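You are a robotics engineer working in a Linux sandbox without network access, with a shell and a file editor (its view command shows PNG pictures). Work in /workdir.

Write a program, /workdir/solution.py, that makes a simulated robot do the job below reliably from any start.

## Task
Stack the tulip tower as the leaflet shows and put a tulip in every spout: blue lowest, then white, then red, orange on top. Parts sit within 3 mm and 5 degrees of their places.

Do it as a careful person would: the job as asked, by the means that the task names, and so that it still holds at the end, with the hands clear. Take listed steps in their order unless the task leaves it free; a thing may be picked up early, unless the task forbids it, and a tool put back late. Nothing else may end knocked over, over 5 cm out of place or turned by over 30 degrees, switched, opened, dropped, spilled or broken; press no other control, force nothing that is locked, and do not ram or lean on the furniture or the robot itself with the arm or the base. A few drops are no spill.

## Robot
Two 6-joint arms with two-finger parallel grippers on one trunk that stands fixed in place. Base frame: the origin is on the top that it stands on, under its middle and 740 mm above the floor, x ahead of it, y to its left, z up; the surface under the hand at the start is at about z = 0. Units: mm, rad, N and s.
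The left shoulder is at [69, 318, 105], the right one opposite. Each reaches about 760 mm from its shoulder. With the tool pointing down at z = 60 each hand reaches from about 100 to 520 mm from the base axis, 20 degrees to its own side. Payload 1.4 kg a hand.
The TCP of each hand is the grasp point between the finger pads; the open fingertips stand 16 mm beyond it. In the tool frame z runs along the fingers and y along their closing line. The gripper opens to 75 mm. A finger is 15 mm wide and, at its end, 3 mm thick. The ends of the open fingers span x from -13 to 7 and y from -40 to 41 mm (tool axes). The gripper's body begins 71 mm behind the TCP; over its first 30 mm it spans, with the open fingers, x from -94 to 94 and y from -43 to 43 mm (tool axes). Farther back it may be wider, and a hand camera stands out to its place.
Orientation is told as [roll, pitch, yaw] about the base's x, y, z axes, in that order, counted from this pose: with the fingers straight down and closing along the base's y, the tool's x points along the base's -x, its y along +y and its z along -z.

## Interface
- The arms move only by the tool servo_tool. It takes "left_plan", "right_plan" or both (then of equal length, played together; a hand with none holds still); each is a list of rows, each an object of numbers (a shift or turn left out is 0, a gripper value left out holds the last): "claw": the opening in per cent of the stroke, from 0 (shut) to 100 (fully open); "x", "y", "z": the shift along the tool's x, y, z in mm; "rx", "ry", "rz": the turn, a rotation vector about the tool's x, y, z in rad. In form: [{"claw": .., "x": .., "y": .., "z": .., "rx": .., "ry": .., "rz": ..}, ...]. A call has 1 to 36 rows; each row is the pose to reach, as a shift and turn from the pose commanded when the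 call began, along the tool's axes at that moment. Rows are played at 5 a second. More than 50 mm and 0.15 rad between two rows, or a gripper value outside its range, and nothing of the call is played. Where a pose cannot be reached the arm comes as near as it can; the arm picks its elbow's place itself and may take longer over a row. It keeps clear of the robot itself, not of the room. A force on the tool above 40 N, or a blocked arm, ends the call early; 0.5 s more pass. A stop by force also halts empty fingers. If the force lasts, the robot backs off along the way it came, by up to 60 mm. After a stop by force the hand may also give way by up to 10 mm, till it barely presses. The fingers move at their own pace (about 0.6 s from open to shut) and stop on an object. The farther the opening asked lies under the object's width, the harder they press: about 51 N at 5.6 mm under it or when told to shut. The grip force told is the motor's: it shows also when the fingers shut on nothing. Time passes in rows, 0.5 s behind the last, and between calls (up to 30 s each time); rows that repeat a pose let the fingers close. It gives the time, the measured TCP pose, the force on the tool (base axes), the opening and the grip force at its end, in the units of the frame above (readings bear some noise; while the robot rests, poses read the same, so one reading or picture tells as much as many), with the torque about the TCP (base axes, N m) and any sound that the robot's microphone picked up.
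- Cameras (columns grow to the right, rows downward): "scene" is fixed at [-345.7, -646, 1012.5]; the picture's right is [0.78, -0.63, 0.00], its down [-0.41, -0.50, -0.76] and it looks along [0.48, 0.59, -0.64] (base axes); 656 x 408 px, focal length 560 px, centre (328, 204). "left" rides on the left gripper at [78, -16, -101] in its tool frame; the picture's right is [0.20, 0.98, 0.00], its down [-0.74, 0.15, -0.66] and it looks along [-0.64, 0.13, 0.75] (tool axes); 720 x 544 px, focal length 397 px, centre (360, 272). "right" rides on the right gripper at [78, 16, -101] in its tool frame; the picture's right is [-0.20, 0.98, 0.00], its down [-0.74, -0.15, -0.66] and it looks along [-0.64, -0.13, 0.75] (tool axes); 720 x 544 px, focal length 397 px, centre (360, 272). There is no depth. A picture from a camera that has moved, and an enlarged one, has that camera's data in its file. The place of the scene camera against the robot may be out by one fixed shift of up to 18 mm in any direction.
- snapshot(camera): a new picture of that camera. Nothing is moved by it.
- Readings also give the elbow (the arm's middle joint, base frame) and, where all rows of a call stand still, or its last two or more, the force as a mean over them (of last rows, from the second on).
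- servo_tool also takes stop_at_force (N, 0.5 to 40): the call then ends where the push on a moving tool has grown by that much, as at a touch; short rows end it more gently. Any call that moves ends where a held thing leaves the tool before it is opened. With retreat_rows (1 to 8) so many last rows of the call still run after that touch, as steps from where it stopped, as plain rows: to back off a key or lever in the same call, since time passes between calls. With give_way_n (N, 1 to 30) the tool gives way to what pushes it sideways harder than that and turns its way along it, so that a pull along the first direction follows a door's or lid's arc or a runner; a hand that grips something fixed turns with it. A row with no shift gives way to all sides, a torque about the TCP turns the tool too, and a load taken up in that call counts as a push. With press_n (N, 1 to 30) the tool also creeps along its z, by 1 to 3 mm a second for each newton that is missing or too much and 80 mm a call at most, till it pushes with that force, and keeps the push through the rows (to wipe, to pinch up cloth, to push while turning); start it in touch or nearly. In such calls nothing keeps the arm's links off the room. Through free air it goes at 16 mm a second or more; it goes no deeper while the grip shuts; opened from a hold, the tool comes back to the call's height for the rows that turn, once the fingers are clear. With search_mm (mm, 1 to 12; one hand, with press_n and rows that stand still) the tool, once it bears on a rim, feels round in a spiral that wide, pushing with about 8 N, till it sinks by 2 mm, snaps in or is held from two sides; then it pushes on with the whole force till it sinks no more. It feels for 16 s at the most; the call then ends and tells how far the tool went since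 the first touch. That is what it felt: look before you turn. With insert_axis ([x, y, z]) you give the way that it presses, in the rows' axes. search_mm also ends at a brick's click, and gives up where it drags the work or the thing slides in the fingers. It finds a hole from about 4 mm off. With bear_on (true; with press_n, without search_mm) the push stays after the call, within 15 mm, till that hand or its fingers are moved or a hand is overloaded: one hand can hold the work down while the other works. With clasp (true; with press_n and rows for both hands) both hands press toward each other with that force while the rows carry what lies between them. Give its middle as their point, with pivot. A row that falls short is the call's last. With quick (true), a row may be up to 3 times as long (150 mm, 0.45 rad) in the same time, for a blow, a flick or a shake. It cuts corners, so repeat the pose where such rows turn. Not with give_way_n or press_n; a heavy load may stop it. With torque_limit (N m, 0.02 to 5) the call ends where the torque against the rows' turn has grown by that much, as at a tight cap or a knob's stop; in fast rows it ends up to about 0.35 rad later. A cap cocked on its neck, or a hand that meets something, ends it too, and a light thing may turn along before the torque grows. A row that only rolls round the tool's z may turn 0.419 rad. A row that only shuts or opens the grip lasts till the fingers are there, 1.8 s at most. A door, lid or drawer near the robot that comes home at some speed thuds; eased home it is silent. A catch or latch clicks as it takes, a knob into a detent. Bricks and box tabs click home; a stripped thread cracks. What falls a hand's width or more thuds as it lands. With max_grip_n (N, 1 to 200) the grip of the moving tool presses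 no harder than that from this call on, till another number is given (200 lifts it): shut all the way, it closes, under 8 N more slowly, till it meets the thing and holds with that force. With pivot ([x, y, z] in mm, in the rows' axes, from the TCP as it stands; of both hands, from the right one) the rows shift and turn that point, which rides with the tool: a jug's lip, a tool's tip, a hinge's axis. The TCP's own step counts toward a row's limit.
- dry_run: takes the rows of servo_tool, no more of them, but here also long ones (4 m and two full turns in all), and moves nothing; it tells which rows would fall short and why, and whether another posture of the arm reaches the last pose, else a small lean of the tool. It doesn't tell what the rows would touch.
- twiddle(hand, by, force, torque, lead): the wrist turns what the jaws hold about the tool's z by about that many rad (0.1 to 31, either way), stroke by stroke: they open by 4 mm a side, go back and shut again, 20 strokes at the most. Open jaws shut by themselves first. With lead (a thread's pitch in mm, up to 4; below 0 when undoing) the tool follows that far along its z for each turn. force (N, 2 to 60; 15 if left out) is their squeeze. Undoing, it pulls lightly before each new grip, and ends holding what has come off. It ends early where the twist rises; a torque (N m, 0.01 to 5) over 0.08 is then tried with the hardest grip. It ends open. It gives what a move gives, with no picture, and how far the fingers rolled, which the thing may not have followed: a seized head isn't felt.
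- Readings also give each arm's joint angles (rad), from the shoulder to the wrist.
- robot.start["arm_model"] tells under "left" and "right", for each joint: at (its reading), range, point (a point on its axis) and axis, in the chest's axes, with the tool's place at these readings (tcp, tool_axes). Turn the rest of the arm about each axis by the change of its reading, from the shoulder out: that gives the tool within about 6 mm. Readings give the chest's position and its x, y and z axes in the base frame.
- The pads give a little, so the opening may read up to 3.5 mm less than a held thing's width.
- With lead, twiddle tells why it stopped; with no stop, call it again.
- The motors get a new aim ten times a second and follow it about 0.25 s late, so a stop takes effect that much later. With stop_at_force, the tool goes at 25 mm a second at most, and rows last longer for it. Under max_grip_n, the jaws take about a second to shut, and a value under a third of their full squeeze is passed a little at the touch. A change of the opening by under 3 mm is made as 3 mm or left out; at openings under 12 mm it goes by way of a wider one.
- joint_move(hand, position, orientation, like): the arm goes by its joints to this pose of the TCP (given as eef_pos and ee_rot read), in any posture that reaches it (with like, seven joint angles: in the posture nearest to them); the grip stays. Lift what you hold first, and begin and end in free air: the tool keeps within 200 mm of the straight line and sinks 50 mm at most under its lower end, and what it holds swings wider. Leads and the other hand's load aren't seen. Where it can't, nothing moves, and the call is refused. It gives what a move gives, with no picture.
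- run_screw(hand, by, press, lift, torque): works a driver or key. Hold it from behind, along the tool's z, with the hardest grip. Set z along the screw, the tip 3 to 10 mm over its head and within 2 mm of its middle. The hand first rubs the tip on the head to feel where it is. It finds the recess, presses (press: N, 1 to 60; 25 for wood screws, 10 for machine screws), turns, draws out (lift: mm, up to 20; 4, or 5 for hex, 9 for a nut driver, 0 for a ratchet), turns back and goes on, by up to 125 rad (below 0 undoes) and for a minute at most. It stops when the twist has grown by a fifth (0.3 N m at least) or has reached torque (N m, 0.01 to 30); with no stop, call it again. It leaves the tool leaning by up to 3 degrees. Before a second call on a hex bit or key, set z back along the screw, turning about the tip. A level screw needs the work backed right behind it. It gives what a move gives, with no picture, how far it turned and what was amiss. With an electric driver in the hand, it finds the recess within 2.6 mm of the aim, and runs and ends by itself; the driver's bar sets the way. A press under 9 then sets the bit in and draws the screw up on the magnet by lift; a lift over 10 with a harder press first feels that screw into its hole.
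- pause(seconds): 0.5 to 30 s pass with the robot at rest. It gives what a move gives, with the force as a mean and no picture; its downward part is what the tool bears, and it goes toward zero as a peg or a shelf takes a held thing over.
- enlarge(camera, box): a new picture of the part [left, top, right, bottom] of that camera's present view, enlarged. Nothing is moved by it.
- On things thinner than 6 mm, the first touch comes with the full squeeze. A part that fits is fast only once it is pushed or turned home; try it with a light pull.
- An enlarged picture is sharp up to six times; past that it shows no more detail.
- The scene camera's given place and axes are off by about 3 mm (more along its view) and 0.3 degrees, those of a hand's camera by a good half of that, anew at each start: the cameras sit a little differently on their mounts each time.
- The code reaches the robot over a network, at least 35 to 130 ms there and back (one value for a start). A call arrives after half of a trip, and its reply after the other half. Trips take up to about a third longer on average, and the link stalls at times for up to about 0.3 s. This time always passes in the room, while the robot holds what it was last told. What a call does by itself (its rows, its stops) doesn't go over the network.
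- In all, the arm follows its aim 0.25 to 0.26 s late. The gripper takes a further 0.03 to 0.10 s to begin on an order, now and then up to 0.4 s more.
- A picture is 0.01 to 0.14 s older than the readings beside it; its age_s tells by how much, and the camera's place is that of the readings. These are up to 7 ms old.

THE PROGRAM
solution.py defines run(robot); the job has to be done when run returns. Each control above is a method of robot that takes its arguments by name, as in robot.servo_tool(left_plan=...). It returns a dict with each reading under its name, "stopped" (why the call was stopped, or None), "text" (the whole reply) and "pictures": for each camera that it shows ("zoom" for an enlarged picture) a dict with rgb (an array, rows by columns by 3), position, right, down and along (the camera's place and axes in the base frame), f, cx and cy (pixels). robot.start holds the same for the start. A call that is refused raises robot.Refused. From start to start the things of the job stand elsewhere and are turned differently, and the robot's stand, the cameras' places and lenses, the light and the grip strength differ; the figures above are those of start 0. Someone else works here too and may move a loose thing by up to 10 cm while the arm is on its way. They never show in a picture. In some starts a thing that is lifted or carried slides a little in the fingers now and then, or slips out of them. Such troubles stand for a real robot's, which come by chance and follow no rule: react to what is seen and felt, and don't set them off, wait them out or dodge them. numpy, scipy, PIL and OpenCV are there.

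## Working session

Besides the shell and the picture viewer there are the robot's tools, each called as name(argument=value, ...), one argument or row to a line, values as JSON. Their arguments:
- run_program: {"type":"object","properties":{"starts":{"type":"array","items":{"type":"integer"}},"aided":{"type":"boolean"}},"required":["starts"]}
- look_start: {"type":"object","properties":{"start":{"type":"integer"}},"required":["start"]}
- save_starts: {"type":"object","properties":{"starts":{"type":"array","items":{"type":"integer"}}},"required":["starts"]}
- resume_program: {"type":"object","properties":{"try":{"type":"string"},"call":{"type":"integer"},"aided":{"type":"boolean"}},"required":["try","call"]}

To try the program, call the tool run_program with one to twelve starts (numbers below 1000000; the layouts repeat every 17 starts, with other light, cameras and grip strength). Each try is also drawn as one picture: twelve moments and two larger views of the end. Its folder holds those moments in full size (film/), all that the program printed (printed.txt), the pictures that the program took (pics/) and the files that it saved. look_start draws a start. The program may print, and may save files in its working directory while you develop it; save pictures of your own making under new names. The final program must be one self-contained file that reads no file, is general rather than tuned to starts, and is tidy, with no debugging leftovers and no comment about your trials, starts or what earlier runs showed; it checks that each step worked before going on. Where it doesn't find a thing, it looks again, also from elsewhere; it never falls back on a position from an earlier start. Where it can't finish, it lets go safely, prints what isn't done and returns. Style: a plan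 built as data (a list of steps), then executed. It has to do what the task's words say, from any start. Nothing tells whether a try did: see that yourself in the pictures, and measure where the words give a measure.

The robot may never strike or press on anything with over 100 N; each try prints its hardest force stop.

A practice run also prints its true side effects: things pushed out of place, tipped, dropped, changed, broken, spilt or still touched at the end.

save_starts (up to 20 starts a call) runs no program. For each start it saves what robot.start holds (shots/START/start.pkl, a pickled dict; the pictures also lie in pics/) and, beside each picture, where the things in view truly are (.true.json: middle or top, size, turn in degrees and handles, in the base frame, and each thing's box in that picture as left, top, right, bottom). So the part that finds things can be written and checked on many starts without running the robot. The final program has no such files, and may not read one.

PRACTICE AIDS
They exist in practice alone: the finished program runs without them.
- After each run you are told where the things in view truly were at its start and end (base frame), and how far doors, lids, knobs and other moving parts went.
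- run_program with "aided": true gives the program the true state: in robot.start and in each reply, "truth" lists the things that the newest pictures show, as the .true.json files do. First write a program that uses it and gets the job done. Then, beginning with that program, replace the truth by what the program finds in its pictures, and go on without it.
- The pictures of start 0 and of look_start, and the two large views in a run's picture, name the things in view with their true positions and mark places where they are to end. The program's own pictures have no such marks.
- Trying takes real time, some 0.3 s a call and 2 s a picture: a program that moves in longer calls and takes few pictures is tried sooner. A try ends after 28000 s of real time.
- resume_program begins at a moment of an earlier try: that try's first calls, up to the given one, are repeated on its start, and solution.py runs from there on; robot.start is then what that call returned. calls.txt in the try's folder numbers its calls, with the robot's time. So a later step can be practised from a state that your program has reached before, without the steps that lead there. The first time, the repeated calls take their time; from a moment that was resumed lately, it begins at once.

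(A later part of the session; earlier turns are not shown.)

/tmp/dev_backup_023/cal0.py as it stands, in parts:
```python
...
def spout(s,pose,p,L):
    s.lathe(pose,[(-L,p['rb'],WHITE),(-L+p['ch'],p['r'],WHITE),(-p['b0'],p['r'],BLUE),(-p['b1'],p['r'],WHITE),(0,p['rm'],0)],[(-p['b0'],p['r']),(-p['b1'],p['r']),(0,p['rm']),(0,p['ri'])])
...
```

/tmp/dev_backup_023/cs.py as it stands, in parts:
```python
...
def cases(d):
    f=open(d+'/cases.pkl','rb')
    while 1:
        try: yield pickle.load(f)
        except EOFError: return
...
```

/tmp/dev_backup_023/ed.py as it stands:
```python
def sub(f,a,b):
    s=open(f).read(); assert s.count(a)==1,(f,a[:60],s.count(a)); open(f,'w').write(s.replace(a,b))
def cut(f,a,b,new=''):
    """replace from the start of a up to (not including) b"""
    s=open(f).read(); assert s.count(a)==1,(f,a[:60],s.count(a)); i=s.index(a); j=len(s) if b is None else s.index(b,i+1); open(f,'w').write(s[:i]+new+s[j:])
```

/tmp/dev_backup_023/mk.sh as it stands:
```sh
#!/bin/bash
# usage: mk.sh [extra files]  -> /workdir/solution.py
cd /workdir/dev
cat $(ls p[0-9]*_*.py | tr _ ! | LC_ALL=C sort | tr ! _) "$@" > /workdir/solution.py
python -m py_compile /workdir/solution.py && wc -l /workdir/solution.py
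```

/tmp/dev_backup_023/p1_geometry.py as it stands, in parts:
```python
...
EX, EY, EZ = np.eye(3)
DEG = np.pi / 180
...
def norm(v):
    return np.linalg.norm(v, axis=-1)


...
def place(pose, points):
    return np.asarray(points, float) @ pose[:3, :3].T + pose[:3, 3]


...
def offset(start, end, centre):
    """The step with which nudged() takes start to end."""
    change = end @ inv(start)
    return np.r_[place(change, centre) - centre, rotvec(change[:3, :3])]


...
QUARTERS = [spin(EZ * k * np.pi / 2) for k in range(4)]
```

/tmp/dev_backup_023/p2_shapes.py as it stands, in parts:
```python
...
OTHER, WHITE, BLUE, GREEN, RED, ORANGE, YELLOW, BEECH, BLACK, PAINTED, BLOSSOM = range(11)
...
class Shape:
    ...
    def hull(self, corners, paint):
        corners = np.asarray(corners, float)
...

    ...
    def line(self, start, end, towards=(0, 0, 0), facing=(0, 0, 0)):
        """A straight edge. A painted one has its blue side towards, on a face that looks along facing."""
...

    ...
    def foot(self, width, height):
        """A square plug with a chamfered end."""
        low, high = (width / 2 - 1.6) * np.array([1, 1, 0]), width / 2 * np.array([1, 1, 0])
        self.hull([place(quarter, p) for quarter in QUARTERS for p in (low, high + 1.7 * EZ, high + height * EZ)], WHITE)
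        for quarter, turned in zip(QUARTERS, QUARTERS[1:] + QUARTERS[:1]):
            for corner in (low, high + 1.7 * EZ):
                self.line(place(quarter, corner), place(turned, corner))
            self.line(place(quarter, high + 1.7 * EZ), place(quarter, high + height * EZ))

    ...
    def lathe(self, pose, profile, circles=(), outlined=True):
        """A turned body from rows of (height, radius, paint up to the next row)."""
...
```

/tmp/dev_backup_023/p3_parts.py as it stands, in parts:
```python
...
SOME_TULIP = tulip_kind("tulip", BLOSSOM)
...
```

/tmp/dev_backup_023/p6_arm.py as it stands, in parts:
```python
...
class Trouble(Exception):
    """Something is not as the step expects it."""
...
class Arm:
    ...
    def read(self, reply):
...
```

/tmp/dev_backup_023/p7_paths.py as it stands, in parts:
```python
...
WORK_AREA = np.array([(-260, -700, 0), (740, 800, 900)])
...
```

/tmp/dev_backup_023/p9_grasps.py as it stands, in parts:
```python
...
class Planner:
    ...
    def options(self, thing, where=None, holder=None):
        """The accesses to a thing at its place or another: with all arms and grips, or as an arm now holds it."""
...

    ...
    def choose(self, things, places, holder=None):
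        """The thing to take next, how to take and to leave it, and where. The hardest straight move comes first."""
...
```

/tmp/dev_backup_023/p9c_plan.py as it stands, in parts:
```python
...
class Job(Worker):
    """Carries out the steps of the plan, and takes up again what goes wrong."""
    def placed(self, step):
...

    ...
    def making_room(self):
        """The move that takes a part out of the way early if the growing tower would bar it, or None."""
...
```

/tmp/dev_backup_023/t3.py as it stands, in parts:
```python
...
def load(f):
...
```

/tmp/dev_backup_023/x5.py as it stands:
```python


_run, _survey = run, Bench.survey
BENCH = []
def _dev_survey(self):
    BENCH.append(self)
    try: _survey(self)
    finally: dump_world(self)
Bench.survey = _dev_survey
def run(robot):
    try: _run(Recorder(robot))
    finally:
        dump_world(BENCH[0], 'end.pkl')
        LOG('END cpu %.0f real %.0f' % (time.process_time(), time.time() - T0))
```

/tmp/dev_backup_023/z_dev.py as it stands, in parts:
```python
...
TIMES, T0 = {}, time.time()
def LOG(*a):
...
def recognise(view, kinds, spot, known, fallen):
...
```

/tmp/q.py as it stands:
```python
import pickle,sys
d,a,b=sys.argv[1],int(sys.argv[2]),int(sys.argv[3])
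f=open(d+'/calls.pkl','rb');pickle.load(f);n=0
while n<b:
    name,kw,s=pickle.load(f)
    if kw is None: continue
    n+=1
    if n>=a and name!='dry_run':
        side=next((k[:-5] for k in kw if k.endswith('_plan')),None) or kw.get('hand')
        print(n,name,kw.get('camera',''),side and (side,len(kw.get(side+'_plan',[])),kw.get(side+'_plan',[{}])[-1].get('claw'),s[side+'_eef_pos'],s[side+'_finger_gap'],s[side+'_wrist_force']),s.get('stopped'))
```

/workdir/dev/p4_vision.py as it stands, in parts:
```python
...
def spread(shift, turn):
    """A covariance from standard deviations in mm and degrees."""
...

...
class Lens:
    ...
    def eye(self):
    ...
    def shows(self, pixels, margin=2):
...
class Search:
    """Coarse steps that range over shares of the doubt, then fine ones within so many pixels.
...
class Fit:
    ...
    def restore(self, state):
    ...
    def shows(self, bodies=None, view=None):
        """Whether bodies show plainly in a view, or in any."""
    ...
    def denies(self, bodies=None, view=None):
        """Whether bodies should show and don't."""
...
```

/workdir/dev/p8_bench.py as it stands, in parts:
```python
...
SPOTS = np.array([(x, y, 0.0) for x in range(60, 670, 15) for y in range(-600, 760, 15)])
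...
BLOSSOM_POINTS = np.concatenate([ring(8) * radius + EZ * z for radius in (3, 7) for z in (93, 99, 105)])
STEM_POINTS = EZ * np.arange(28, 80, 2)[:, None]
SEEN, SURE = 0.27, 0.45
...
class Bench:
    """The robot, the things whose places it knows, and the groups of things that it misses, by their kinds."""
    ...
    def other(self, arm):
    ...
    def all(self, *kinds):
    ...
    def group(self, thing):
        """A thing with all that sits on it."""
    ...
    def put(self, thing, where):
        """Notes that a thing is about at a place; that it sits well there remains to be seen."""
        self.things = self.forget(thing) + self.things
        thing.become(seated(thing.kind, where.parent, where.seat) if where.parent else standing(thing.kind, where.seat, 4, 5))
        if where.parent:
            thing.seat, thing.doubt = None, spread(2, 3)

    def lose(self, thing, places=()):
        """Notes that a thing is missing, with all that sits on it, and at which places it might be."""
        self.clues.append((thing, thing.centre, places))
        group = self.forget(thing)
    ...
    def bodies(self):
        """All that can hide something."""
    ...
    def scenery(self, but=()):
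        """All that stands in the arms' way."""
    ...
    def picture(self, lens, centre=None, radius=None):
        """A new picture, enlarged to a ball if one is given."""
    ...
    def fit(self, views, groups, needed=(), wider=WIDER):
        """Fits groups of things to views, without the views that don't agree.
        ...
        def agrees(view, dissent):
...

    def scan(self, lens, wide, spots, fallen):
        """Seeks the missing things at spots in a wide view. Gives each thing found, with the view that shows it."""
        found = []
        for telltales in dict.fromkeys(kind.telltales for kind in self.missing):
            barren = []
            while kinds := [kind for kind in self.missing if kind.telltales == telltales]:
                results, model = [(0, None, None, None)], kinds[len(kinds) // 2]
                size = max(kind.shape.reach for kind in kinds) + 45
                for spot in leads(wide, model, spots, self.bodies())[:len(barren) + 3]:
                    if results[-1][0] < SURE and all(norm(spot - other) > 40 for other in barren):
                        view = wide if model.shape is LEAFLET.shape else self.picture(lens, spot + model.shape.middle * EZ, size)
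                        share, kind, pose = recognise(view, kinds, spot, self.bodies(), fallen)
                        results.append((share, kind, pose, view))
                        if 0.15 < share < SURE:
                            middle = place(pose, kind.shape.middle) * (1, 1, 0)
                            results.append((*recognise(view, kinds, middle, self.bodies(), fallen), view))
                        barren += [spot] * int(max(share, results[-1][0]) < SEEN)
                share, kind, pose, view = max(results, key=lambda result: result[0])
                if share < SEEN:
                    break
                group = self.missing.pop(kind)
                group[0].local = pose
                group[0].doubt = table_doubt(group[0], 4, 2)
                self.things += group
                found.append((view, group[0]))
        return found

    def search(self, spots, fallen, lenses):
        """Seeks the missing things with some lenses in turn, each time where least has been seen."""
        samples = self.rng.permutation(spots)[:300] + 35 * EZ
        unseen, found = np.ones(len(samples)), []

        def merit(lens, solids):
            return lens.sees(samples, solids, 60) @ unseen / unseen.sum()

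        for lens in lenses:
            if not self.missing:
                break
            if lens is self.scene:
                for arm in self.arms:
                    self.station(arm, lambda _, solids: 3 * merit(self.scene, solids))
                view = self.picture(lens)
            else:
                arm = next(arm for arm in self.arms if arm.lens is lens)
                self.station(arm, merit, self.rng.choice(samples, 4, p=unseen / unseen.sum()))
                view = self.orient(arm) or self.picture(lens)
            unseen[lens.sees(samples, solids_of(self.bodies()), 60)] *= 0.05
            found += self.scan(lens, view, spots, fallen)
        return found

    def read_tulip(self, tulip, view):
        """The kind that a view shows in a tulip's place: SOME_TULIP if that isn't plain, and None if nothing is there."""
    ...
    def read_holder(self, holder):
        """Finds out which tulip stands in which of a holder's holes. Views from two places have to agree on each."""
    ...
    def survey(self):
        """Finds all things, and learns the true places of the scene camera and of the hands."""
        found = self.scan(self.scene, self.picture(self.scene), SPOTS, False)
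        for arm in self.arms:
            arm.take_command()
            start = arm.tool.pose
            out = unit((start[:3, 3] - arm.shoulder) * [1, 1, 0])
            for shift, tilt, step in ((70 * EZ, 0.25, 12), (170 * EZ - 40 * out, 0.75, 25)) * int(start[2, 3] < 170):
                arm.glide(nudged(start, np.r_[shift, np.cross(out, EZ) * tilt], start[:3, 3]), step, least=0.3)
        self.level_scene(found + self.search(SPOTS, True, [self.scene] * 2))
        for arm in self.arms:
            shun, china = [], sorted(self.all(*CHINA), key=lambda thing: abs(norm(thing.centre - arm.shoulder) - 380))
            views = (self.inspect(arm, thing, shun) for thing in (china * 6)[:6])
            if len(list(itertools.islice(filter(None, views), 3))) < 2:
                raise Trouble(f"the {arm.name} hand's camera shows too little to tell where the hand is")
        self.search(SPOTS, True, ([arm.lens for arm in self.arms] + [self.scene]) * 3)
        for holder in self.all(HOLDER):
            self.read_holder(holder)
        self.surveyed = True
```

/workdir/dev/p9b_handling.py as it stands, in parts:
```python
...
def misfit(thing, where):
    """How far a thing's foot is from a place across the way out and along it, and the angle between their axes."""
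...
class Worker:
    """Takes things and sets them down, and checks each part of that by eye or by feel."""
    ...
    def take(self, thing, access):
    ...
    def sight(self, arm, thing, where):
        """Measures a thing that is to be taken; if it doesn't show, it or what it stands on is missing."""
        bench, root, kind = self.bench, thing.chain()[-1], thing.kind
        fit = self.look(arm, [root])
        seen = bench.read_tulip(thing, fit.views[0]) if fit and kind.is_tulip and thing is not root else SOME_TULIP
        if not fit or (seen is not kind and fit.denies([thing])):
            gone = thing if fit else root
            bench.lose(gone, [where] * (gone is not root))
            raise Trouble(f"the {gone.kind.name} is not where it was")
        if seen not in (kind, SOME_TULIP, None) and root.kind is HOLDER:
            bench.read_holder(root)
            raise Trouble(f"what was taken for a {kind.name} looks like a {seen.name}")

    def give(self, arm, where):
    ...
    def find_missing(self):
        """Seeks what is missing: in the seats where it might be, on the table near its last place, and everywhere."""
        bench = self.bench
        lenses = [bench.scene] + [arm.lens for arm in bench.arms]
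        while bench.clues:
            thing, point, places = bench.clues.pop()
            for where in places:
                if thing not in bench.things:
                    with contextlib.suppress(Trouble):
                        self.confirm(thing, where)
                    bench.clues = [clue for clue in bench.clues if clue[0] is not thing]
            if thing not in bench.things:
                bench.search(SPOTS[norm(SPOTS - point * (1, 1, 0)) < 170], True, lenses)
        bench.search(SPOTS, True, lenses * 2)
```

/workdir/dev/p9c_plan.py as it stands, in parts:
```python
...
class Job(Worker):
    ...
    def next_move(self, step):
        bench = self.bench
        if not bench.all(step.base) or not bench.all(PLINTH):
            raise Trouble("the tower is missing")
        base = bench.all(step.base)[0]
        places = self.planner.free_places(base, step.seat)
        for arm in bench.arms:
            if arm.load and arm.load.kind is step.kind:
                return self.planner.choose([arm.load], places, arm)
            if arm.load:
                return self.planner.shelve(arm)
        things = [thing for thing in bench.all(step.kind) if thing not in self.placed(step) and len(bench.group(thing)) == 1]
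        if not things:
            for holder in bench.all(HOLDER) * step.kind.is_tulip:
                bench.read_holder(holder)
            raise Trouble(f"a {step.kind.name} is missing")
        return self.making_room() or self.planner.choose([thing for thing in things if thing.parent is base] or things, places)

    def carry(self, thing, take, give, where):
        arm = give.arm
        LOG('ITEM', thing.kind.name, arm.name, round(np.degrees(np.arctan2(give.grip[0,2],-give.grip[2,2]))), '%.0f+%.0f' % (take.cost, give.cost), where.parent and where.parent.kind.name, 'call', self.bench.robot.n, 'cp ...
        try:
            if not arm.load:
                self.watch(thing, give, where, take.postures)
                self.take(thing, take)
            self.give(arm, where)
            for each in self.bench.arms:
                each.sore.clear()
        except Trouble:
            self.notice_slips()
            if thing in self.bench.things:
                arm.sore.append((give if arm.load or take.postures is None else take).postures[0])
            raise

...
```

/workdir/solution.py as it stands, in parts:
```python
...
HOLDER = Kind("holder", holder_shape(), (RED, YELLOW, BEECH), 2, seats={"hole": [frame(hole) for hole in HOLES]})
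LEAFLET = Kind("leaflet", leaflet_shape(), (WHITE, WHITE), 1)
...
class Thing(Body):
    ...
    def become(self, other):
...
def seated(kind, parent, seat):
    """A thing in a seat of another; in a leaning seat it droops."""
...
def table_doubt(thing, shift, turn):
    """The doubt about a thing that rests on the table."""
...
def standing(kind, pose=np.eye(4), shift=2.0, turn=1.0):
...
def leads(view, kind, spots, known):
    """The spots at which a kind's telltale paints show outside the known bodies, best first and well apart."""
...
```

View /tmp/m.png

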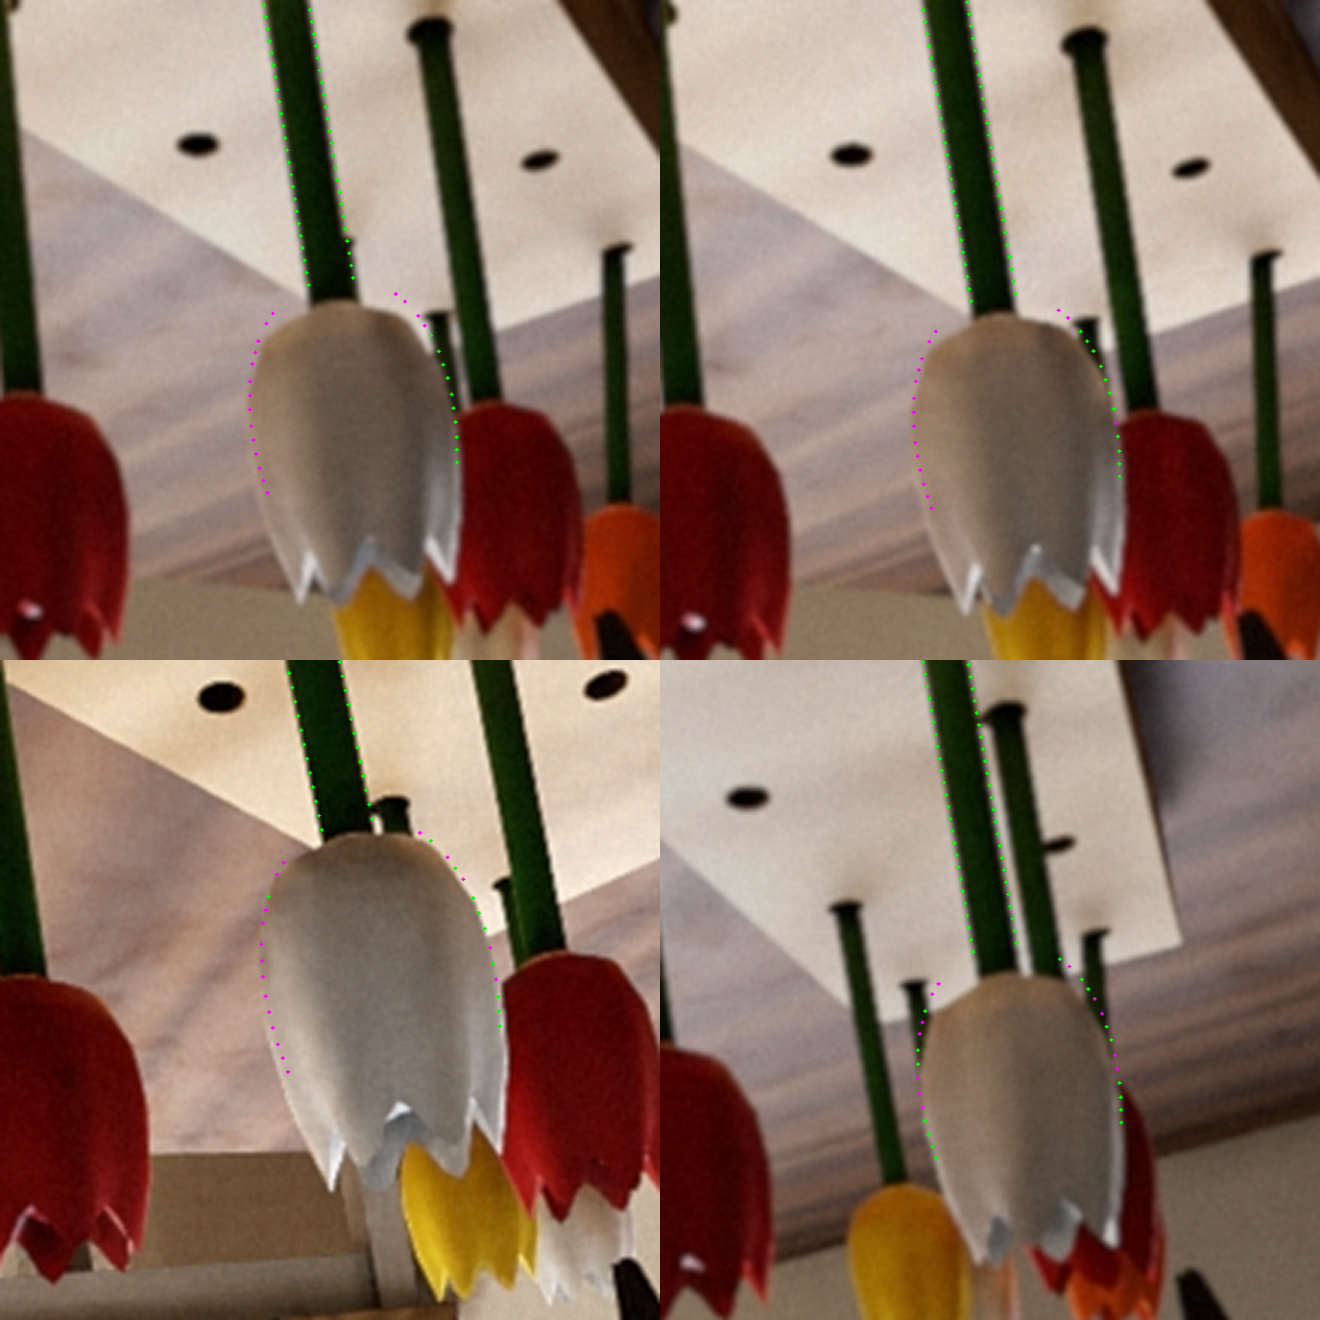

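```bash
cd /workdir/dev; export OMP_NUM_THREADS=1 OPENBLAS_NUM_THREADS=1; cat > e1.py <<'E'
from ed import *
f='p9b_handling.py'
sub(f,'if not fit or (seen is not kind and fit.denies([thing])):','if not fit or not seen or (seen is not kind and fit.denies([thing])):')
sub(f,'if seen not in (kind, SOME_TULIP, None) and','if seen not in (kind, SOME_TULIP) and')
cut(f,'        lenses = [bench.scene] + [arm.lens','        while bench.clues')
cut(f,'''            if thing not in bench.things:
                bench.search(SPOTS[norm''',None,'''            for spots in (SPOTS[norm(SPOTS - point * (1, 1, 0)) < 170], SPOTS, SPOTS):
                if thing not in bench.things:
                    bench.search(spots)
''')
f='p8_bench.py'
sub(f,'''    def search(self, spots, fallen, lenses):
        """Seeks the missing things with some lenses in turn, each time where least has been seen."""''',
'''    def search(self, spots, lenses=None):
        """Seeks the missing things with all or some lenses in turn, each time where least has been seen."""''')
sub(f,'        for lens in lenses:\n','        for lens in lenses or [self.scene] + [arm.lens for arm in self.arms]:\n')
sub(f,'found += self.scan(lens, view, spots, fallen)','found += self.scan(lens, view, spots, True)')
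sub(f,'self.search(SPOTS, True, [self.scene] * 2)','self.search(SPOTS, [self.scene] * 2)')
sub(f,'self.search(SPOTS, True, ([arm.lens','self.search(SPOTS, ([arm.lens')
f='p9c_plan.py'
sub(f,'''            if thing in self.bench.things:
                arm.sore.append(''','''            arm.sore.append(''')
sub(f,'''            raise Trouble("the tower is missing")''','''            bench.search(SPOTS)
            raise Trouble("the tower is missing")''')
sub(f,'''                bench.read_holder(holder)
''','''                bench.read_holder(holder)
            bench.search(SPOTS)
''')
E
PYTHONPATH=. python e1.py; cd ../runs/023_start24; python /tmp/q.py . 134 171; python - <<'E'
import pickle
f=open('calls.pkl','rb');pickle.load(f);n=0
while n<146:
    name,kw,s=pickle.load(f)
    if kw is None: continue
    n+=1
    if n in(144,): print(s['text'][:1500])
E
```

```text
134 enlarge scene None None
136 servo_tool  ('right', 17, None, [302.0, -353.0, 206.2], 75.0, [-0.5, -0.1, -0.3]) None
137 servo_tool  ('left', 2, 82.66666666666667, [226.4, 296.7, 197.5], 61.4, [-0.9, 0.0, -0.2]) None
139 servo_tool  ('left', 30, None, [97.8, 433.7, 137.1], 61.4, [1.1, -0.6, -1.7]) None
140 snapshot left None None
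141 servo_tool  ('left', 10, None, [94.9, 434.1, 102.5], 61.4, [-0.5, -1.3, -0.8]) None
142 snapshot left None None
143 servo_tool  ('left', 11, None, [95.5, 434.6, 66.4], 61.4, [-0.4, 0.1, 2.0]) None
144 joint_move  ('left', 0, None, [95.6, 434.7, 66.4], 61.4, [0.1, 0.5, 0.1]) None
145 pause  None None
146 servo_tool  ('left', 19, None, [99.0, 432.9, 137.0], 61.4, [-0.3, -0.2, 0.0]) None
148 servo_tool  ('left', 7, None, [99.1, 436.4, 141.3], 61.4, [0.7, 0.8, 0.0]) None
149 snapshot left None None
150 servo_tool  ('left', 10, None, [97.6, 435.7, 103.9], 61.4, [0.2, 0.4, -0.1]) None
151 snapshot left None None
152 servo_tool  ('left', 11, None, [96.5, 435.1, 61.4], 61.4, [0.6, -0.5, 0.7]) None
153 snapshot left None None
154 servo_tool  ('left', 2, 0.0, [96.6, 435.0, 61.4], 42.3, [-0.2, -0.3, 0.5]) None
155 servo_tool  ('left', 8, None, [96.4, 433.5, 81.7], 42.3, [0.0, 0.5, -1.8]) None
157 servo_tool  ('left', 24, None, [342.5, 440.3, 197.4], 42.3, [-3.2, 0.6, -2.8]) None
158 servo_tool  ('left', 36, None, [347.5, -152.7, 95.3], 42.3, [-1.1, 3.3, -2.0]) None
159 snapshot left None None
160 enlarge right None None
161 enlarge scene None None
162 servo_tool  ('left', 9, None, [348.1, -151.4, 79.7], 42.3, [-0.2, 3.2, -0.6]) None
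163 servo_tool  ('left', 9, None, [348.0, -150.4, 69.4], 42.3, [-1.8, 4.8, -1.9]) None
164 snapshot left None None
165 enlarge right None None
166 enlarge scene None None
167 servo_tool  ('left', 2, 82.66666666666667, [347.8, -150.7, 69.5], 62.3, [0.9, 0.2, -0.1]) None
168 servo_tool  ('left', 16, None, [319.3, -152.8, 137.3], 62.3, [0.2, 4.5, -2.4]) None
169 snapshot left None None
170 enlarge right None None
171 enlarge scene None None
time_s: 272.6
left_eef_pos: [95.6, 434.7, 66.4]
left_ee_rot: [-0.016, -0.035, 0.775]
left_wrist_force: [0.1, 0.5, 0.1]
left_ft_torque: [-0.03, 0.02, -0.02]
left_finger_gap: 61.4
left_gripper_force: 0.1
left_joint angles: [-1.213, -0.374, 0.0, 2.354, 1.134, 1.541, -0.438]
left_elbow: [33.2, 228.0, 351.1]
right_eef_pos: [302.1, -352.6, 206.2]
right_ee_rot: [-0.15, -0.665, 0.991]
right_wrist_force: [-0.2, -0.6, -0.8]
right_ft_torque: [-0.01, 0.0, 0.05]
right_finger_gap: 75.0
right_gripper_force: 0.0
right_joint angles: [-0.475, -0.279, 0.0, 1.787, 1.367, 0.939, -1.326]
right_elbow: [13.0, -276.1, 358.9]
chest position: [0.3, 0.1, 105.1]
chest axes: [[1.0, 0.0, 0.0], [0.0, 1.0, 0.0], [0.0, 0.0, 1.0]]
```

```bash
cd /workdir/dev; sed -i '/^ *LOG(/d' p9b_handling.py p9c_plan.py; cat >> x5.py <<'E'
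_measure, _confirm, _carry, _print, _read = Worker.measure, Worker.confirm, Job.carry, print, Bench.read_holder
_mis = lambda t, w: np.round(misfit(t, w) * np.array([1, 1, 1 / DEG]), 1)
def _m(self, arm, where):
    r = _measure(self, arm, where); LOG('   misfit', _mis(arm.load, where)); return r
def _c(self, thing, where, arm=None):
    try: _confirm(self, thing, where, arm)
    finally: LOG('   after', 'arm' if arm else 'AUDIT', thing.kind.name, _mis(thing, where))
def _k(self, thing, take, give, where):
    LOG('ITEM', thing.kind.name, give.arm.name, round(np.degrees(np.arctan2(give.grip[0,2],-give.grip[2,2]))), '%.0f+%.0f' % (take.cost, give.cost), where.parent and where.parent.kind.name, 'call', self.bench.robot.n, 'cpu %.0f real %.0f' % (time.process_time(), time.time() - T0))
    _carry(self, thing, take, give, where)
def _r(self, holder):
    n = self.robot.n; _read(self, holder); LOG('READ', self.robot.n - n, 'calls', [t.kind.name[:3] for t in self.group(holder)[1:]])
def print(*a):
    LOG('TROUBLE', BENCH[0].robot.n, *a); _print(*a)
Worker.measure, Worker.confirm, Job.carry, Bench.read_holder = _m, _c, _k, _r
E
awk 'length>120 {print FILENAME": "FNR": "$0}' p[0-9]*_*.py; sed -n 1,54p p3_parts.py; cat p5_kinematics.py
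```

```text
p2_shapes.py: 59:         self.hull([place(quarter, p) for quarter in QUARTERS for p in (low, high + 1.7 * EZ, high + height * EZ)], WHITE)
p4_vision.py: 283:             pull = known @ np.ravel([offset(body.local, local, body.anchor) for body, (local, _) in self.before.items()])
p5_kinematics.py: 95: PEDESTAL.lathe(np.eye(4), [(*row, BLACK) for row in ((-105, 42), (-42, 42), (-22, 60), (20, 60), (45, 45))], outlined=False)
p6_arm.py: 151:             return self.name + " hand would fall short" not in self.robot.dry_run(**{self.name + "_plan": self.rows(aims)})
p6_arm.py: 163:             rows = list(itertools.takewhile(lambda row: norm([row["rx"], row["ry"], row["rz"]]) < 2.4, self.rows(aims[:36])))
p7_paths.py: 42:         gaps = np.minimum(gaps.reshape(len(points), -1), np.minimum(points - WORK_AREA[0], WORK_AREA[1] - points).min(2))
p8_bench.py: 14: WIDER = [Search((1, 0.4, 0.15), (12, 9, 7, 5, 4, 3, 2, 1.5), 4), Search((2, 0.8, 0.3), (16, 12, 9, 7, 5, 4, 3, 2, 1.5), 16)]
p8_bench.py: 68:         thing.become(seated(thing.kind, where.parent, where.seat) if where.parent else standing(thing.kind, where.seat, 4, 5))
p8_bench.py: 168:         sound = [view for view in views if agrees(view, 0.6 if any(fit.shows(group, view) for group in wanted) else 0.3)]
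p8_bench.py: 184:         points = place(thing.pose, np.r_[BLOSSOM_POINTS, STEM_POINTS] if thing.kind.is_tulip else thing.shape.vertices[::3])
p8_bench.py: 205:                         view = wide if model.shape is LEAFLET.shape else self.picture(lens, spot + model.shape.middle * EZ, size)
p8_bench.py: 246:         """The kind that a view shows in a tulip's place: SOME_TULIP if that isn't plain, and None if nothing is there."""
p9_grasps.py: 82:         shifts = [0 * rise, 0.5 * rise, rise] + [back * where.hover * share for back in backs for share in (0.35, 0.7, 1)]
p9_grasps.py: 111:         obstacles = self.bench.scenery([thing, *self.foreseen]) + [(other.shape, pose) for other, pose in self.foreseen.items()]
p9c_plan.py: 45:                     now, then = (min(access.cost for access in planner.options(thing)) for planner in (self.planner, later))
p9c_plan.py: 63:         things = [thing for thing in bench.all(step.kind) if thing not in self.placed(step) and len(bench.group(thing)) == 1]
p9c_plan.py: 69:         return self.making_room() or self.planner.choose([thing for thing in things if thing.parent is base] or things, places)


# ---------------------------------------------------------------- the things of the job; origins are at their feet

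SPOUT_LEAN, DROOP = 35 * DEG, 3.7 * DEG
SPOUT = [(-36, 4, WHITE), (-32, 7.2, WHITE), (-8.9, 7.2, BLUE), (-5.4, 7.2, WHITE), (0, 8.7, WHITE)]
SPOUT_CIRCLES = [(-8.9, 7.2), (-5.4, 7.2), (0, 8.7), (0, 6.2)]


def spout_frames(width):
    """The mouths of a tier's spouts, z pointing out of them."""
    mouth = frame((width / np.sqrt(2) + 21.1, 0, 45.9), rot(EY * SPOUT_LEAN))
    return [quarter @ spin(EZ * np.pi / 4) @ mouth for quarter in QUARTERS]


def tier_shape(width, foot, hollow):
    shape = Shape()
    shape.foot(foot, 9)
    shape.block(width, 9, 50.8, PAINTED, 0.3)
    shape.decorate(width, 0.809 * width, 13.6, 45.3)
    shape.rim(width + 0.5, hollow, 50.8, 58, BLUE, 0.2)
    for mouth in spout_frames(width):
        shape.lathe(mouth, SPOUT, SPOUT_CIRCLES)
        shape.string(place(mouth, -29 * EZ), place(mouth, -5 * EZ), 9)
    for quarter in QUARTERS:
        shape.string(place(quarter, (width / 2 - 11, width / 2 - 11, 12)),
                     place(quarter, (width / 2 - 11, width / 2 - 11, 48)), 14)
    return shape.done()


def plinth_shape():
    shape = Shape(3.0)
    shape.block(114.3, 0, 13, WHITE, 0.5)
    shape.block(105.9, 13, 15.5, BLUE, 0.2)
    shape.block(90, 15.5, 51.8, PAINTED, 0.5)
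    shape.decorate(90, 73, 20.1, 47.5)
    shape.rim(79.2, 45.4, 51.8, 60, WHITE, 0.4)
    return shape.done()


def spire_shape():
    shape = Shape(1.2)
    shape.foot(25.8, 7.6)
    shape.block(33.3, 7.6, 29.8, PAINTED, 0.4)
    shape.decorate(33.3, 26.8, 10.3, 27.5)
    neck = [(29.8, 13.6, BLUE), (36.3, 7.25, WHITE), (61.1, 7.25, BLUE), (64.8, 7.25, WHITE), (70, 8.6, WHITE)]
    shape.lathe(np.eye(4), neck, [row[:2] for row in neck] + [(70, 6)])
    shape.string(40 * EZ, 64 * EZ, 9)
    shape.string(17 * EZ, 17 * EZ, 22)
    return shape.done()


TULIP_HEAD = [(83, 3.5), (84.5, 7.5), (87, 9.5), (91, 11.2), (96, 12), (101, 11.9), (107, 11)]
TULIP_MIDDLE, TULIP_TOP = 98, 115


# ---------------------------------------------------------------- the arms' build

SIDES = {"left": 1, "right": -1}
JOINTS = [0, 1, 3, 4, 5, 6]
SHOULDER = np.array([60, 300, 105.0])
UPPER_ARM, FOREARM, WRIST = 264.0, np.array([245, 0, 60.0]), 74.0
LINK_STEPS = np.array([(0, 0, 0), (20, 0, 0), (0, 0, UPPER_ARM), FOREARM, (WRIST, 0, 0), (0, 0, 0)])
LINK_AXES = [2, 1, 1, 1, 2, 0]
TOOL = frame((166.3, 0, -44), rot(EY * np.pi / 2))
JOINT_ZERO = np.array([0, 0, np.pi / 2, 0, np.pi / 2, 0])


def joint_signs(side):
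    """From the joint readings to angles about the links' own axes."""
    return np.array([-side, 1, 1, 1, side, -side])


def link_frames(side, angles):
    """For rows of six angles: the frames of the six links, and that of the tool."""
    angles = np.atleast_2d(angles)
    pose, frames = frame(SHOULDER * [1, side, 1]), []
    for k, axis in enumerate(LINK_AXES):
        i, j = (axis + 1) % 3, (axis + 2) % 3
        step = np.tile(frame(LINK_STEPS[k]), (len(angles), 1, 1))
        step[:, i, i] = step[:, j, j] = np.cos(angles[:, k])
        step[:, j, i], step[:, i, j] = np.sin(angles[:, k]), -np.sin(angles[:, k])
        pose = pose @ step
        frames.append(pose)
    return np.stack(frames + [pose @ TOOL], 1)


def link_angles(side, poses):
    """The elbow-up angles for rows of tool poses; NaN where out of reach."""
    wrist = np.reshape(poses, (-1, 4, 4)) @ inv(TOOL)
    x, y, z = (wrist[:, :3, 3] - SHOULDER * [1, side, 1]).T
    swing = np.arctan2(y, x)
    turn = rot(-swing[:, None] * EZ) @ wrist[:, :3, :3]
    pitch, yaw = np.arctan2(-turn[:, 2, 0], turn[:, 0, 0]), np.arcsin(np.clip(turn[:, 1, 0], -1, 1))
    roll = np.arctan2(-turn[:, 1, 2], turn[:, 1, 1])
    out, up = np.hypot(x, y) - LINK_STEPS[1, 0] - WRIST * np.cos(pitch), z + WRIST * np.sin(pitch)
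    length = norm(FOREARM)
    cos = (out ** 2 + up ** 2 - UPPER_ARM ** 2 - length ** 2) / (2 * UPPER_ARM * length)
    bend = np.arccos(np.where(abs(cos) <= 1, cos, np.nan))
    shoulder = np.arctan2(out, up) - np.arctan2(length * np.sin(bend), UPPER_ARM + length * np.cos(bend))
    elbow = bend + np.arctan2(FOREARM[2], FOREARM[0]) - np.pi / 2
    return np.stack([swing, shoulder, elbow, pitch - shoulder - elbow, yaw, roll], 1)


def plain_shape(boxes=(), rods=()):
    """A dark shape from boxes (low, high) and rods (start, end, radius); the rods are its beads."""
    shape = Shape()
    for low, high in boxes:
        shape.box(low, high, BLACK, bevel=None)
    for start, end, radius in rods:
        length = norm(np.subtract(end, start))
        shape.lathe(along(start, np.subtract(end, start)), [(-0.5 * radius, radius, BLACK),
                                                            (length + 0.5 * radius, radius, BLACK)], outlined=False)
        shape.string(start, end, radius * 1.08)
    return shape


def finger_shape():
    """One finger, its pad at y = 0 and its back toward +y."""
    shape = Shape()
    rows = [(16, -4, 2.5), (-17, -35, 7), (-36, -53, 14.5), (-52, -80, 21), (-56, -94, 21), (-68, -94, 21)]
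    for pair in zip(rows, rows[1:]):
        shape.hull([(x, y, z) for z, back, thick in pair for x in (back, 7) for y in (0, thick)], BLACK)
    heights, backs, thicks = np.array(rows[::-1]).T
    for z in (14, 7, -1, -10, -20, -32, -45, -58):
        back, radius = np.interp(z, heights, backs), np.interp(z, heights, thicks) / 2
        shape.string((back + radius, radius, z), (7 - radius, radius, z), radius, max(2.2 * radius, 8))
    return shape.done()


def hand_shape(side):
    camera = np.array([88, -17 * side, -110])
    shape = plain_shape([((-94, -40, -88), (8, 40, -66)), (camera - (13, 13, 14), camera + (13, 13, 14))],
                        [((-43, 0, -104), (-43, 0, -175), 29), ((-18, -4 * side, -122), (72, -14 * side, -114), 5)])
    for y in (-28, -9, 9, 28):
        shape.string((-82, y, -77), (-4, y, -77), 14, 20)
    shape.string((-80, 0, -98), (-80, 0, -98), 18)
    shape.string(camera, camera, 17)
    return shape.done()


FINGER, MIRRORED = finger_shape(), np.diag([1.0, -1, 1, 1])
HANDS = {side: hand_shape(side) for side in SIDES.values()}
LINKS = {1: plain_shape(rods=[((0, 0, 70), (0, 0, 215), 36), ((0, -34, 264), (0, 34, 264), 38)]).done(),
         2: plain_shape(rods=[((10, -22, 10), (60, -22, 60), 27), ((10, 22, 10), (60, 22, 60), 27),
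                              ((80, 0, 58), (225, 0, 60), 35)]).done(),
         3: plain_shape(rods=[((0, 0, 0), (45, 0, 10), 36), ((74, 0, 35), (74, 0, 72), 31)]).done()}
PEDESTAL = plain_shape([((-42, -100, -105), (36, 100, -101))])
PEDESTAL.lathe(np.eye(4), [(*row, BLACK) for row in ((-105, 42), (-42, 42), (-22, 60), (20, 60), (45, 45))], outlined=False)
PEDESTAL.done()
MAST = plain_shape(rods=[((0, 0, 0), (0, 0, 35), 46), ((-14, 0, 60), (-162, 0, 534), 24),
                         ((-162, 0, 534), (-162, 0, 740), 28)]).done()


def arm_shapes(side, frames, gap):
    """The arm's shapes at their poses, for one row of link frames."""
    tool = frames[6]
    return ([(shape, frames[link]) for link, shape in LINKS.items()] + [(HANDS[side], tool)]
            + [(FINGER, tool @ frame(EY * gap / 2)), (FINGER, tool @ MIRRORED @ frame(EY * gap / 2))])
```

```bash
cd /workdir/dev; export OMP_NUM_THREADS=1 OPENBLAS_NUM_THREADS=1; head -5 p1_geometry.py; cat > e1.py <<'E'
from ed import *
s=open('p1_geometry.py').read()
if not s.startswith('"""'):
    open('p1_geometry.py','w').write('''"""Stacks the tulip tower and puts a tulip in every spout.

Shapes of the things are fitted to the edges in the cameras' pictures. That tells where the things are, and also
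where the hands truly are, from which each arm learns the errors of its readings. The plan is at the end of the file.
"""
'''+s)
sub('p2_shapes.py','''        self.hull([place(quarter, p) for quarter in QUARTERS for p in (low, high + 1.7 * EZ, high + height * EZ)], WHITE)
''','''        corners = low, high + 1.7 * EZ, high + height * EZ
        self.hull([place(quarter, corner) for quarter in QUARTERS for corner in corners], WHITE)
''')
sub('p2_shapes.py','''            for corner in (low, high + 1.7 * EZ):
                self.line(place(quarter, corner), place(turned, corner))
            self.line(place(quarter, high + 1.7 * EZ), place(quarter, high + height * EZ))''','''            for corner in corners[:2]:
                self.line(place(quarter, corner), place(turned, corner))
            self.line(*place(quarter, corners[1:]))''')
sub('p4_vision.py','''            pull = known @ np.ravel([offset(body.local, local, body.anchor) for body, (local, _) in self.before.items()])
''','''            pull = known @ np.ravel([offset(body.local, self.before[body][0], body.anchor) for body in self.slots])
''')
sub('p5_kinematics.py','''PEDESTAL.lathe(np.eye(4), [(*row, BLACK) for row in ((-105, 42), (-42, 42), (-22, 60), (20, 60), (45, 45))], outlined=False)''',
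'''PEDESTAL.lathe(np.eye(4), [(*row, BLACK) for row in ((-105, 42), (-42, 42), (-22, 60), (20, 60), (45, 45))],
               outlined=False)''')
sub('p6_arm.py','''        try:
            return self.name + " hand would fall short" not in self.robot.dry_run(**{self.name + "_plan": self.rows(aims)})
        except self.robot.Refused:
            return False
''','''        try:
            verdict = self.robot.dry_run(**{self.name + "_plan": self.rows(aims)})
        except self.robot.Refused:
            return False
        return self.name + " hand would fall short" not in verdict
''')
sub('p6_arm.py','''            rows = list(itertools.takewhile(lambda row: norm([row["rx"], row["ry"], row["rz"]]) < 2.4, self.rows(aims[:36])))
''','''            rows = self.rows(aims[:36])
            rows = list(itertools.takewhile(lambda row: norm([row["rx"], row["ry"], row["rz"]]) < 2.4, rows))
''')
sub('p7_paths.py','''        gaps = np.minimum(gaps.reshape(len(points), -1), np.minimum(points - WORK_AREA[0], WORK_AREA[1] - points).min(2))
''','''        inside = np.minimum(points - WORK_AREA[0], WORK_AREA[1] - points).min(2)
        gaps = np.minimum(gaps.reshape(len(points), -1), inside)
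''')
f='p8_bench.py'
sub(f,'1.5), 4), Search((2,','1.5), 4),\n         Search((2,')
sub(f,'''        thing.become(seated(thing.kind, where.parent, where.seat) if where.parent else standing(thing.kind, where.seat, 4, 5))
        if where.parent:
            thing.seat, thing.doubt = None, spread(2, 3)
''','''        if where.parent:
            thing.become(seated(thing.kind, where.parent, where.seat))
            thing.seat, thing.doubt = None, spread(2, 3)
        else:
            thing.become(standing(thing.kind, where.seat, 4, 5))
''')
sub(f,'''        sound = [view for view in views if agrees(view, 0.6 if any(fit.shows(group, view) for group in wanted) else 0.3)]
''','''        sound = [view for view in views
                 if agrees(view, 0.6 if any(fit.shows(group, view) for group in wanted) else 0.3)]
''')
sub(f,'''        points = place(thing.pose, np.r_[BLOSSOM_POINTS, STEM_POINTS] if thing.kind.is_tulip else thing.shape.vertices[::3])
''','''        points = np.r_[BLOSSOM_POINTS, STEM_POINTS] if thing.kind.is_tulip else thing.shape.vertices[::3]
        points = place(thing.pose, points)
''')
cut(f,'    def scan(self','    def search(self','''    def identify(self, lens, wide, kinds, spots, fallen, barren):
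        """What fits best at the likeliest spots of a wide view: the share of edges that show, its kind, pose and view.

        Spots where nothing fits are added to the barren ones, which are passed over.
        """
        results, model = [(0, None, None, None)], kinds[len(kinds) // 2]
        size = max(kind.shape.reach for kind in kinds) + 45
        for spot in leads(wide, model, spots, self.bodies())[:len(barren) + 3]:
            if results[-1][0] < SURE and all(norm(spot - other) > 40 for other in barren):
                centre = spot + model.shape.middle * EZ
                view = wide if model.shape is LEAFLET.shape else self.picture(lens, centre, size)
                share, kind, pose = recognise(view, kinds, spot, self.bodies(), fallen)
                results.append((share, kind, pose, view))
                if 0.15 < share < SURE:
                    middle = place(pose, kind.shape.middle) * (1, 1, 0)
                    results.append((*recognise(view, kinds, middle, self.bodies(), fallen), view))
                if max(share, results[-1][0]) < SEEN:
                    barren.append(spot)
        return max(results, key=lambda result: result[0])

    def scan(self, lens, wide, spots, fallen):
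        """Seeks the missing things at spots in a wide view. Gives each thing found, with the view that shows it."""
        found = []
        for telltales in dict.fromkeys(kind.telltales for kind in self.missing):
            barren = []
            while kinds := [kind for kind in self.missing if kind.telltales == telltales]:
                share, kind, pose, view = self.identify(lens, wide, kinds, spots, fallen, barren)
                if share < SEEN:
                    break
                group = self.missing.pop(kind)
                group[0].local = pose
                group[0].doubt = table_doubt(group[0], 4, 2)
                self.things += group
                found.append((view, group[0]))
        return found

''')
sub(f,'''"""The kind that a view shows in a tulip's place: SOME_TULIP if that isn't plain, and None if nothing is there."""''','''"""The kind that a view shows in a tulip's place: SOME_TULIP if that isn't plain, None if nothing is there."""''')
f='p9_grasps.py'
sub(f,'''        shifts = [0 * rise, 0.5 * rise, rise] + [back * where.hover * share for back in backs for share in (0.35, 0.7, 1)]
''','''        shifts = [rise * share for share in (0, 0.5, 1)]
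        shifts += [back * where.hover * share for back in backs for share in (0.35, 0.7, 1)]
''')
sub(f,'''        obstacles = self.bench.scenery([thing, *self.foreseen]) + [(other.shape, pose) for other, pose in self.foreseen.items()]
''','''        obstacles = self.bench.scenery([thing, *self.foreseen])
        obstacles += [(other.shape, pose) for other, pose in self.foreseen.items()]
''')
f='p9c_plan.py'
sub(f,'''                    now, then = (min(access.cost for access in planner.options(thing)) for planner in (self.planner, later))
''','''                    now, then = (min(access.cost for access in planner.options(thing))
                                 for planner in (self.planner, later))
''')
sub(f,'''        things = [thing for thing in bench.all(step.kind) if thing not in self.placed(step) and len(bench.group(thing)) == 1]
''','''        things = [thing for thing in bench.all(step.kind)
                  if thing not in self.placed(step) and len(bench.group(thing)) == 1]
''')
sub(f,'''        return self.making_room() or self.planner.choose([thing for thing in things if thing.parent is base] or things, places)
''','''        askew = [thing for thing in things if thing.parent is base]
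        return self.making_room() or self.planner.choose(askew or things, places)
''')
E
PYTHONPATH=. python e1.py; awk 'length>120 {print FILENAME": "FNR": "$0}' p[0-9]*_*.py; ./mk.sh z_dev.py x5.py; python -m pyflakes ../solution.py 2>&1 | head
cat > k8.py <<'E'
from cs import *
import sys,collections
for d in sys.argv[1:]:
  C=collections.Counter()
  for c in cases(d):
    if c['stack'][0]!='read_holder' and (c['stack'][1]!='sight' or c['k']%2): continue
    b,views,groups,needed=restore(d,c);b.surveyed=c['k']>20
    r=b.fit(views,groups,needed)
    if not r or needed[0].kind is not HOLDER: continue
    for v in r.views:
        res=[(t.kind.name[:3],(lambda k:k.name[:3] if k else '---')(b.read_tulip(t,v))) for t in b.group(needed[0])[1:]]
        if c['stack'][0]=='read_holder': print(d[-2:],c['k'],v.name,' '.join(x for _,x in res))
        else: C.update((a==x or x=='tul' and 'unsure' or (a,x)) for a,x in res)
  print(C)
E
python k8.py ../runs/023_start15 ../runs/023_start14 2>&1 | uniq -f2 | head -70
```

```text
import contextlib
import copy
import itertools
from dataclasses import dataclass, field

2334 /workdir/solution.py
python3.13: No module named pyflakes
15 7 left tul tul tul --- tul tul tul tul
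15 7 scene tul tul tul --- tul tul tul blu
15 9 left blu whi whi tul tul blu
15 9 scene blu whi whi red yel blu
15 11 left tul red blu ora tul tul tul tul
15 11 scene whi red tul tul red blu tul tul
15 13 left tul tul blu ora tul tul yel whi
15 13 scene whi red blu ora red blu tul tul
15 118 left tul tul tul tul --- tul tul tul
15 118 scene tul --- --- --- --- --- yel ---
15 120 left red yel
15 120 scene red yel
15 122 left --- --- --- ora --- --- yel ---
15 122 scene tul tul tul tul --- tul tul tul
15 131 left --- tul tul tul --- --- yel ---
15 131 scene --- --- --- --- --- --- yel ---
15 133 left --- --- --- ora --- --- yel ---
15 133 scene tul tul tul tul --- tul tul tul
15 135 left --- tul --- tul --- --- yel ---
15 135 scene --- --- --- --- --- --- yel ---
15 137 left --- --- --- ora --- --- yel ---
15 137 scene tul tul tul tul --- tul tul tul
15 139 left --- tul tul tul --- --- yel ---
15 139 scene --- --- --- --- --- --- yel ---
15 141 left --- --- --- ora --- --- yel ---
15 141 scene tul tul tul tul --- tul tul tul
15 143 left --- --- --- tul --- --- yel ---
15 143 scene --- --- --- --- --- --- yel ---
15 145 left --- --- --- ora --- --- yel ---
15 145 scene tul tul tul tul --- tul tul tul
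15 147 left --- tul tul tul --- --- yel ---
15 147 scene --- --- --- --- --- --- yel ---
15 149 left --- --- --- ora --- --- yel ---
15 149 scene tul tul tul tul --- tul tul tul
15 151 left --- tul tul tul --- --- yel ---
15 151 scene --- --- --- --- --- --- yel ---
15 153 left --- --- --- ora --- --- yel ---
15 153 scene tul tul tul tul --- tul tul tul
15 155 left --- --- --- tul --- --- yel ---
15 155 scene --- --- --- --- --- --- yel ---
15 157 left --- --- --- ora --- --- yel ---
15 157 scene tul tul tul tul --- tul tul tul
15 159 left --- tul tul tul --- --- yel ---
15 159 scene --- --- --- --- --- --- yel ---
15 161 left --- --- --- ora --- --- yel ---
15 161 scene tul tul tul tul --- tul tul tul
15 163 left --- tul tul tul --- --- yel ---
15 163 scene --- --- --- --- --- --- yel ---
15 165 left --- --- --- ora --- --- yel ---
15 165 scene tul tul tul tul --- tul tul tul
15 167 left tul tul tul tul tul tul tul ---
15 167 scene --- --- --- --- --- --- yel ---
15 169 left --- --- --- ora --- --- yel ---
15 169 scene tul tul tul tul --- tul tul tul
Counter({'unsure': 29, True: 25, ('whi', 'red'): 1})
14 14 left blu tul tul tul --- whi tul red
14 14 scene blu yel red whi --- whi blu red
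14 16 right whi yel tul tul tul blu red whi
14 16 scene tul tul tul red ora blu red whi
Counter({'unsure': 47, True: 22})
```

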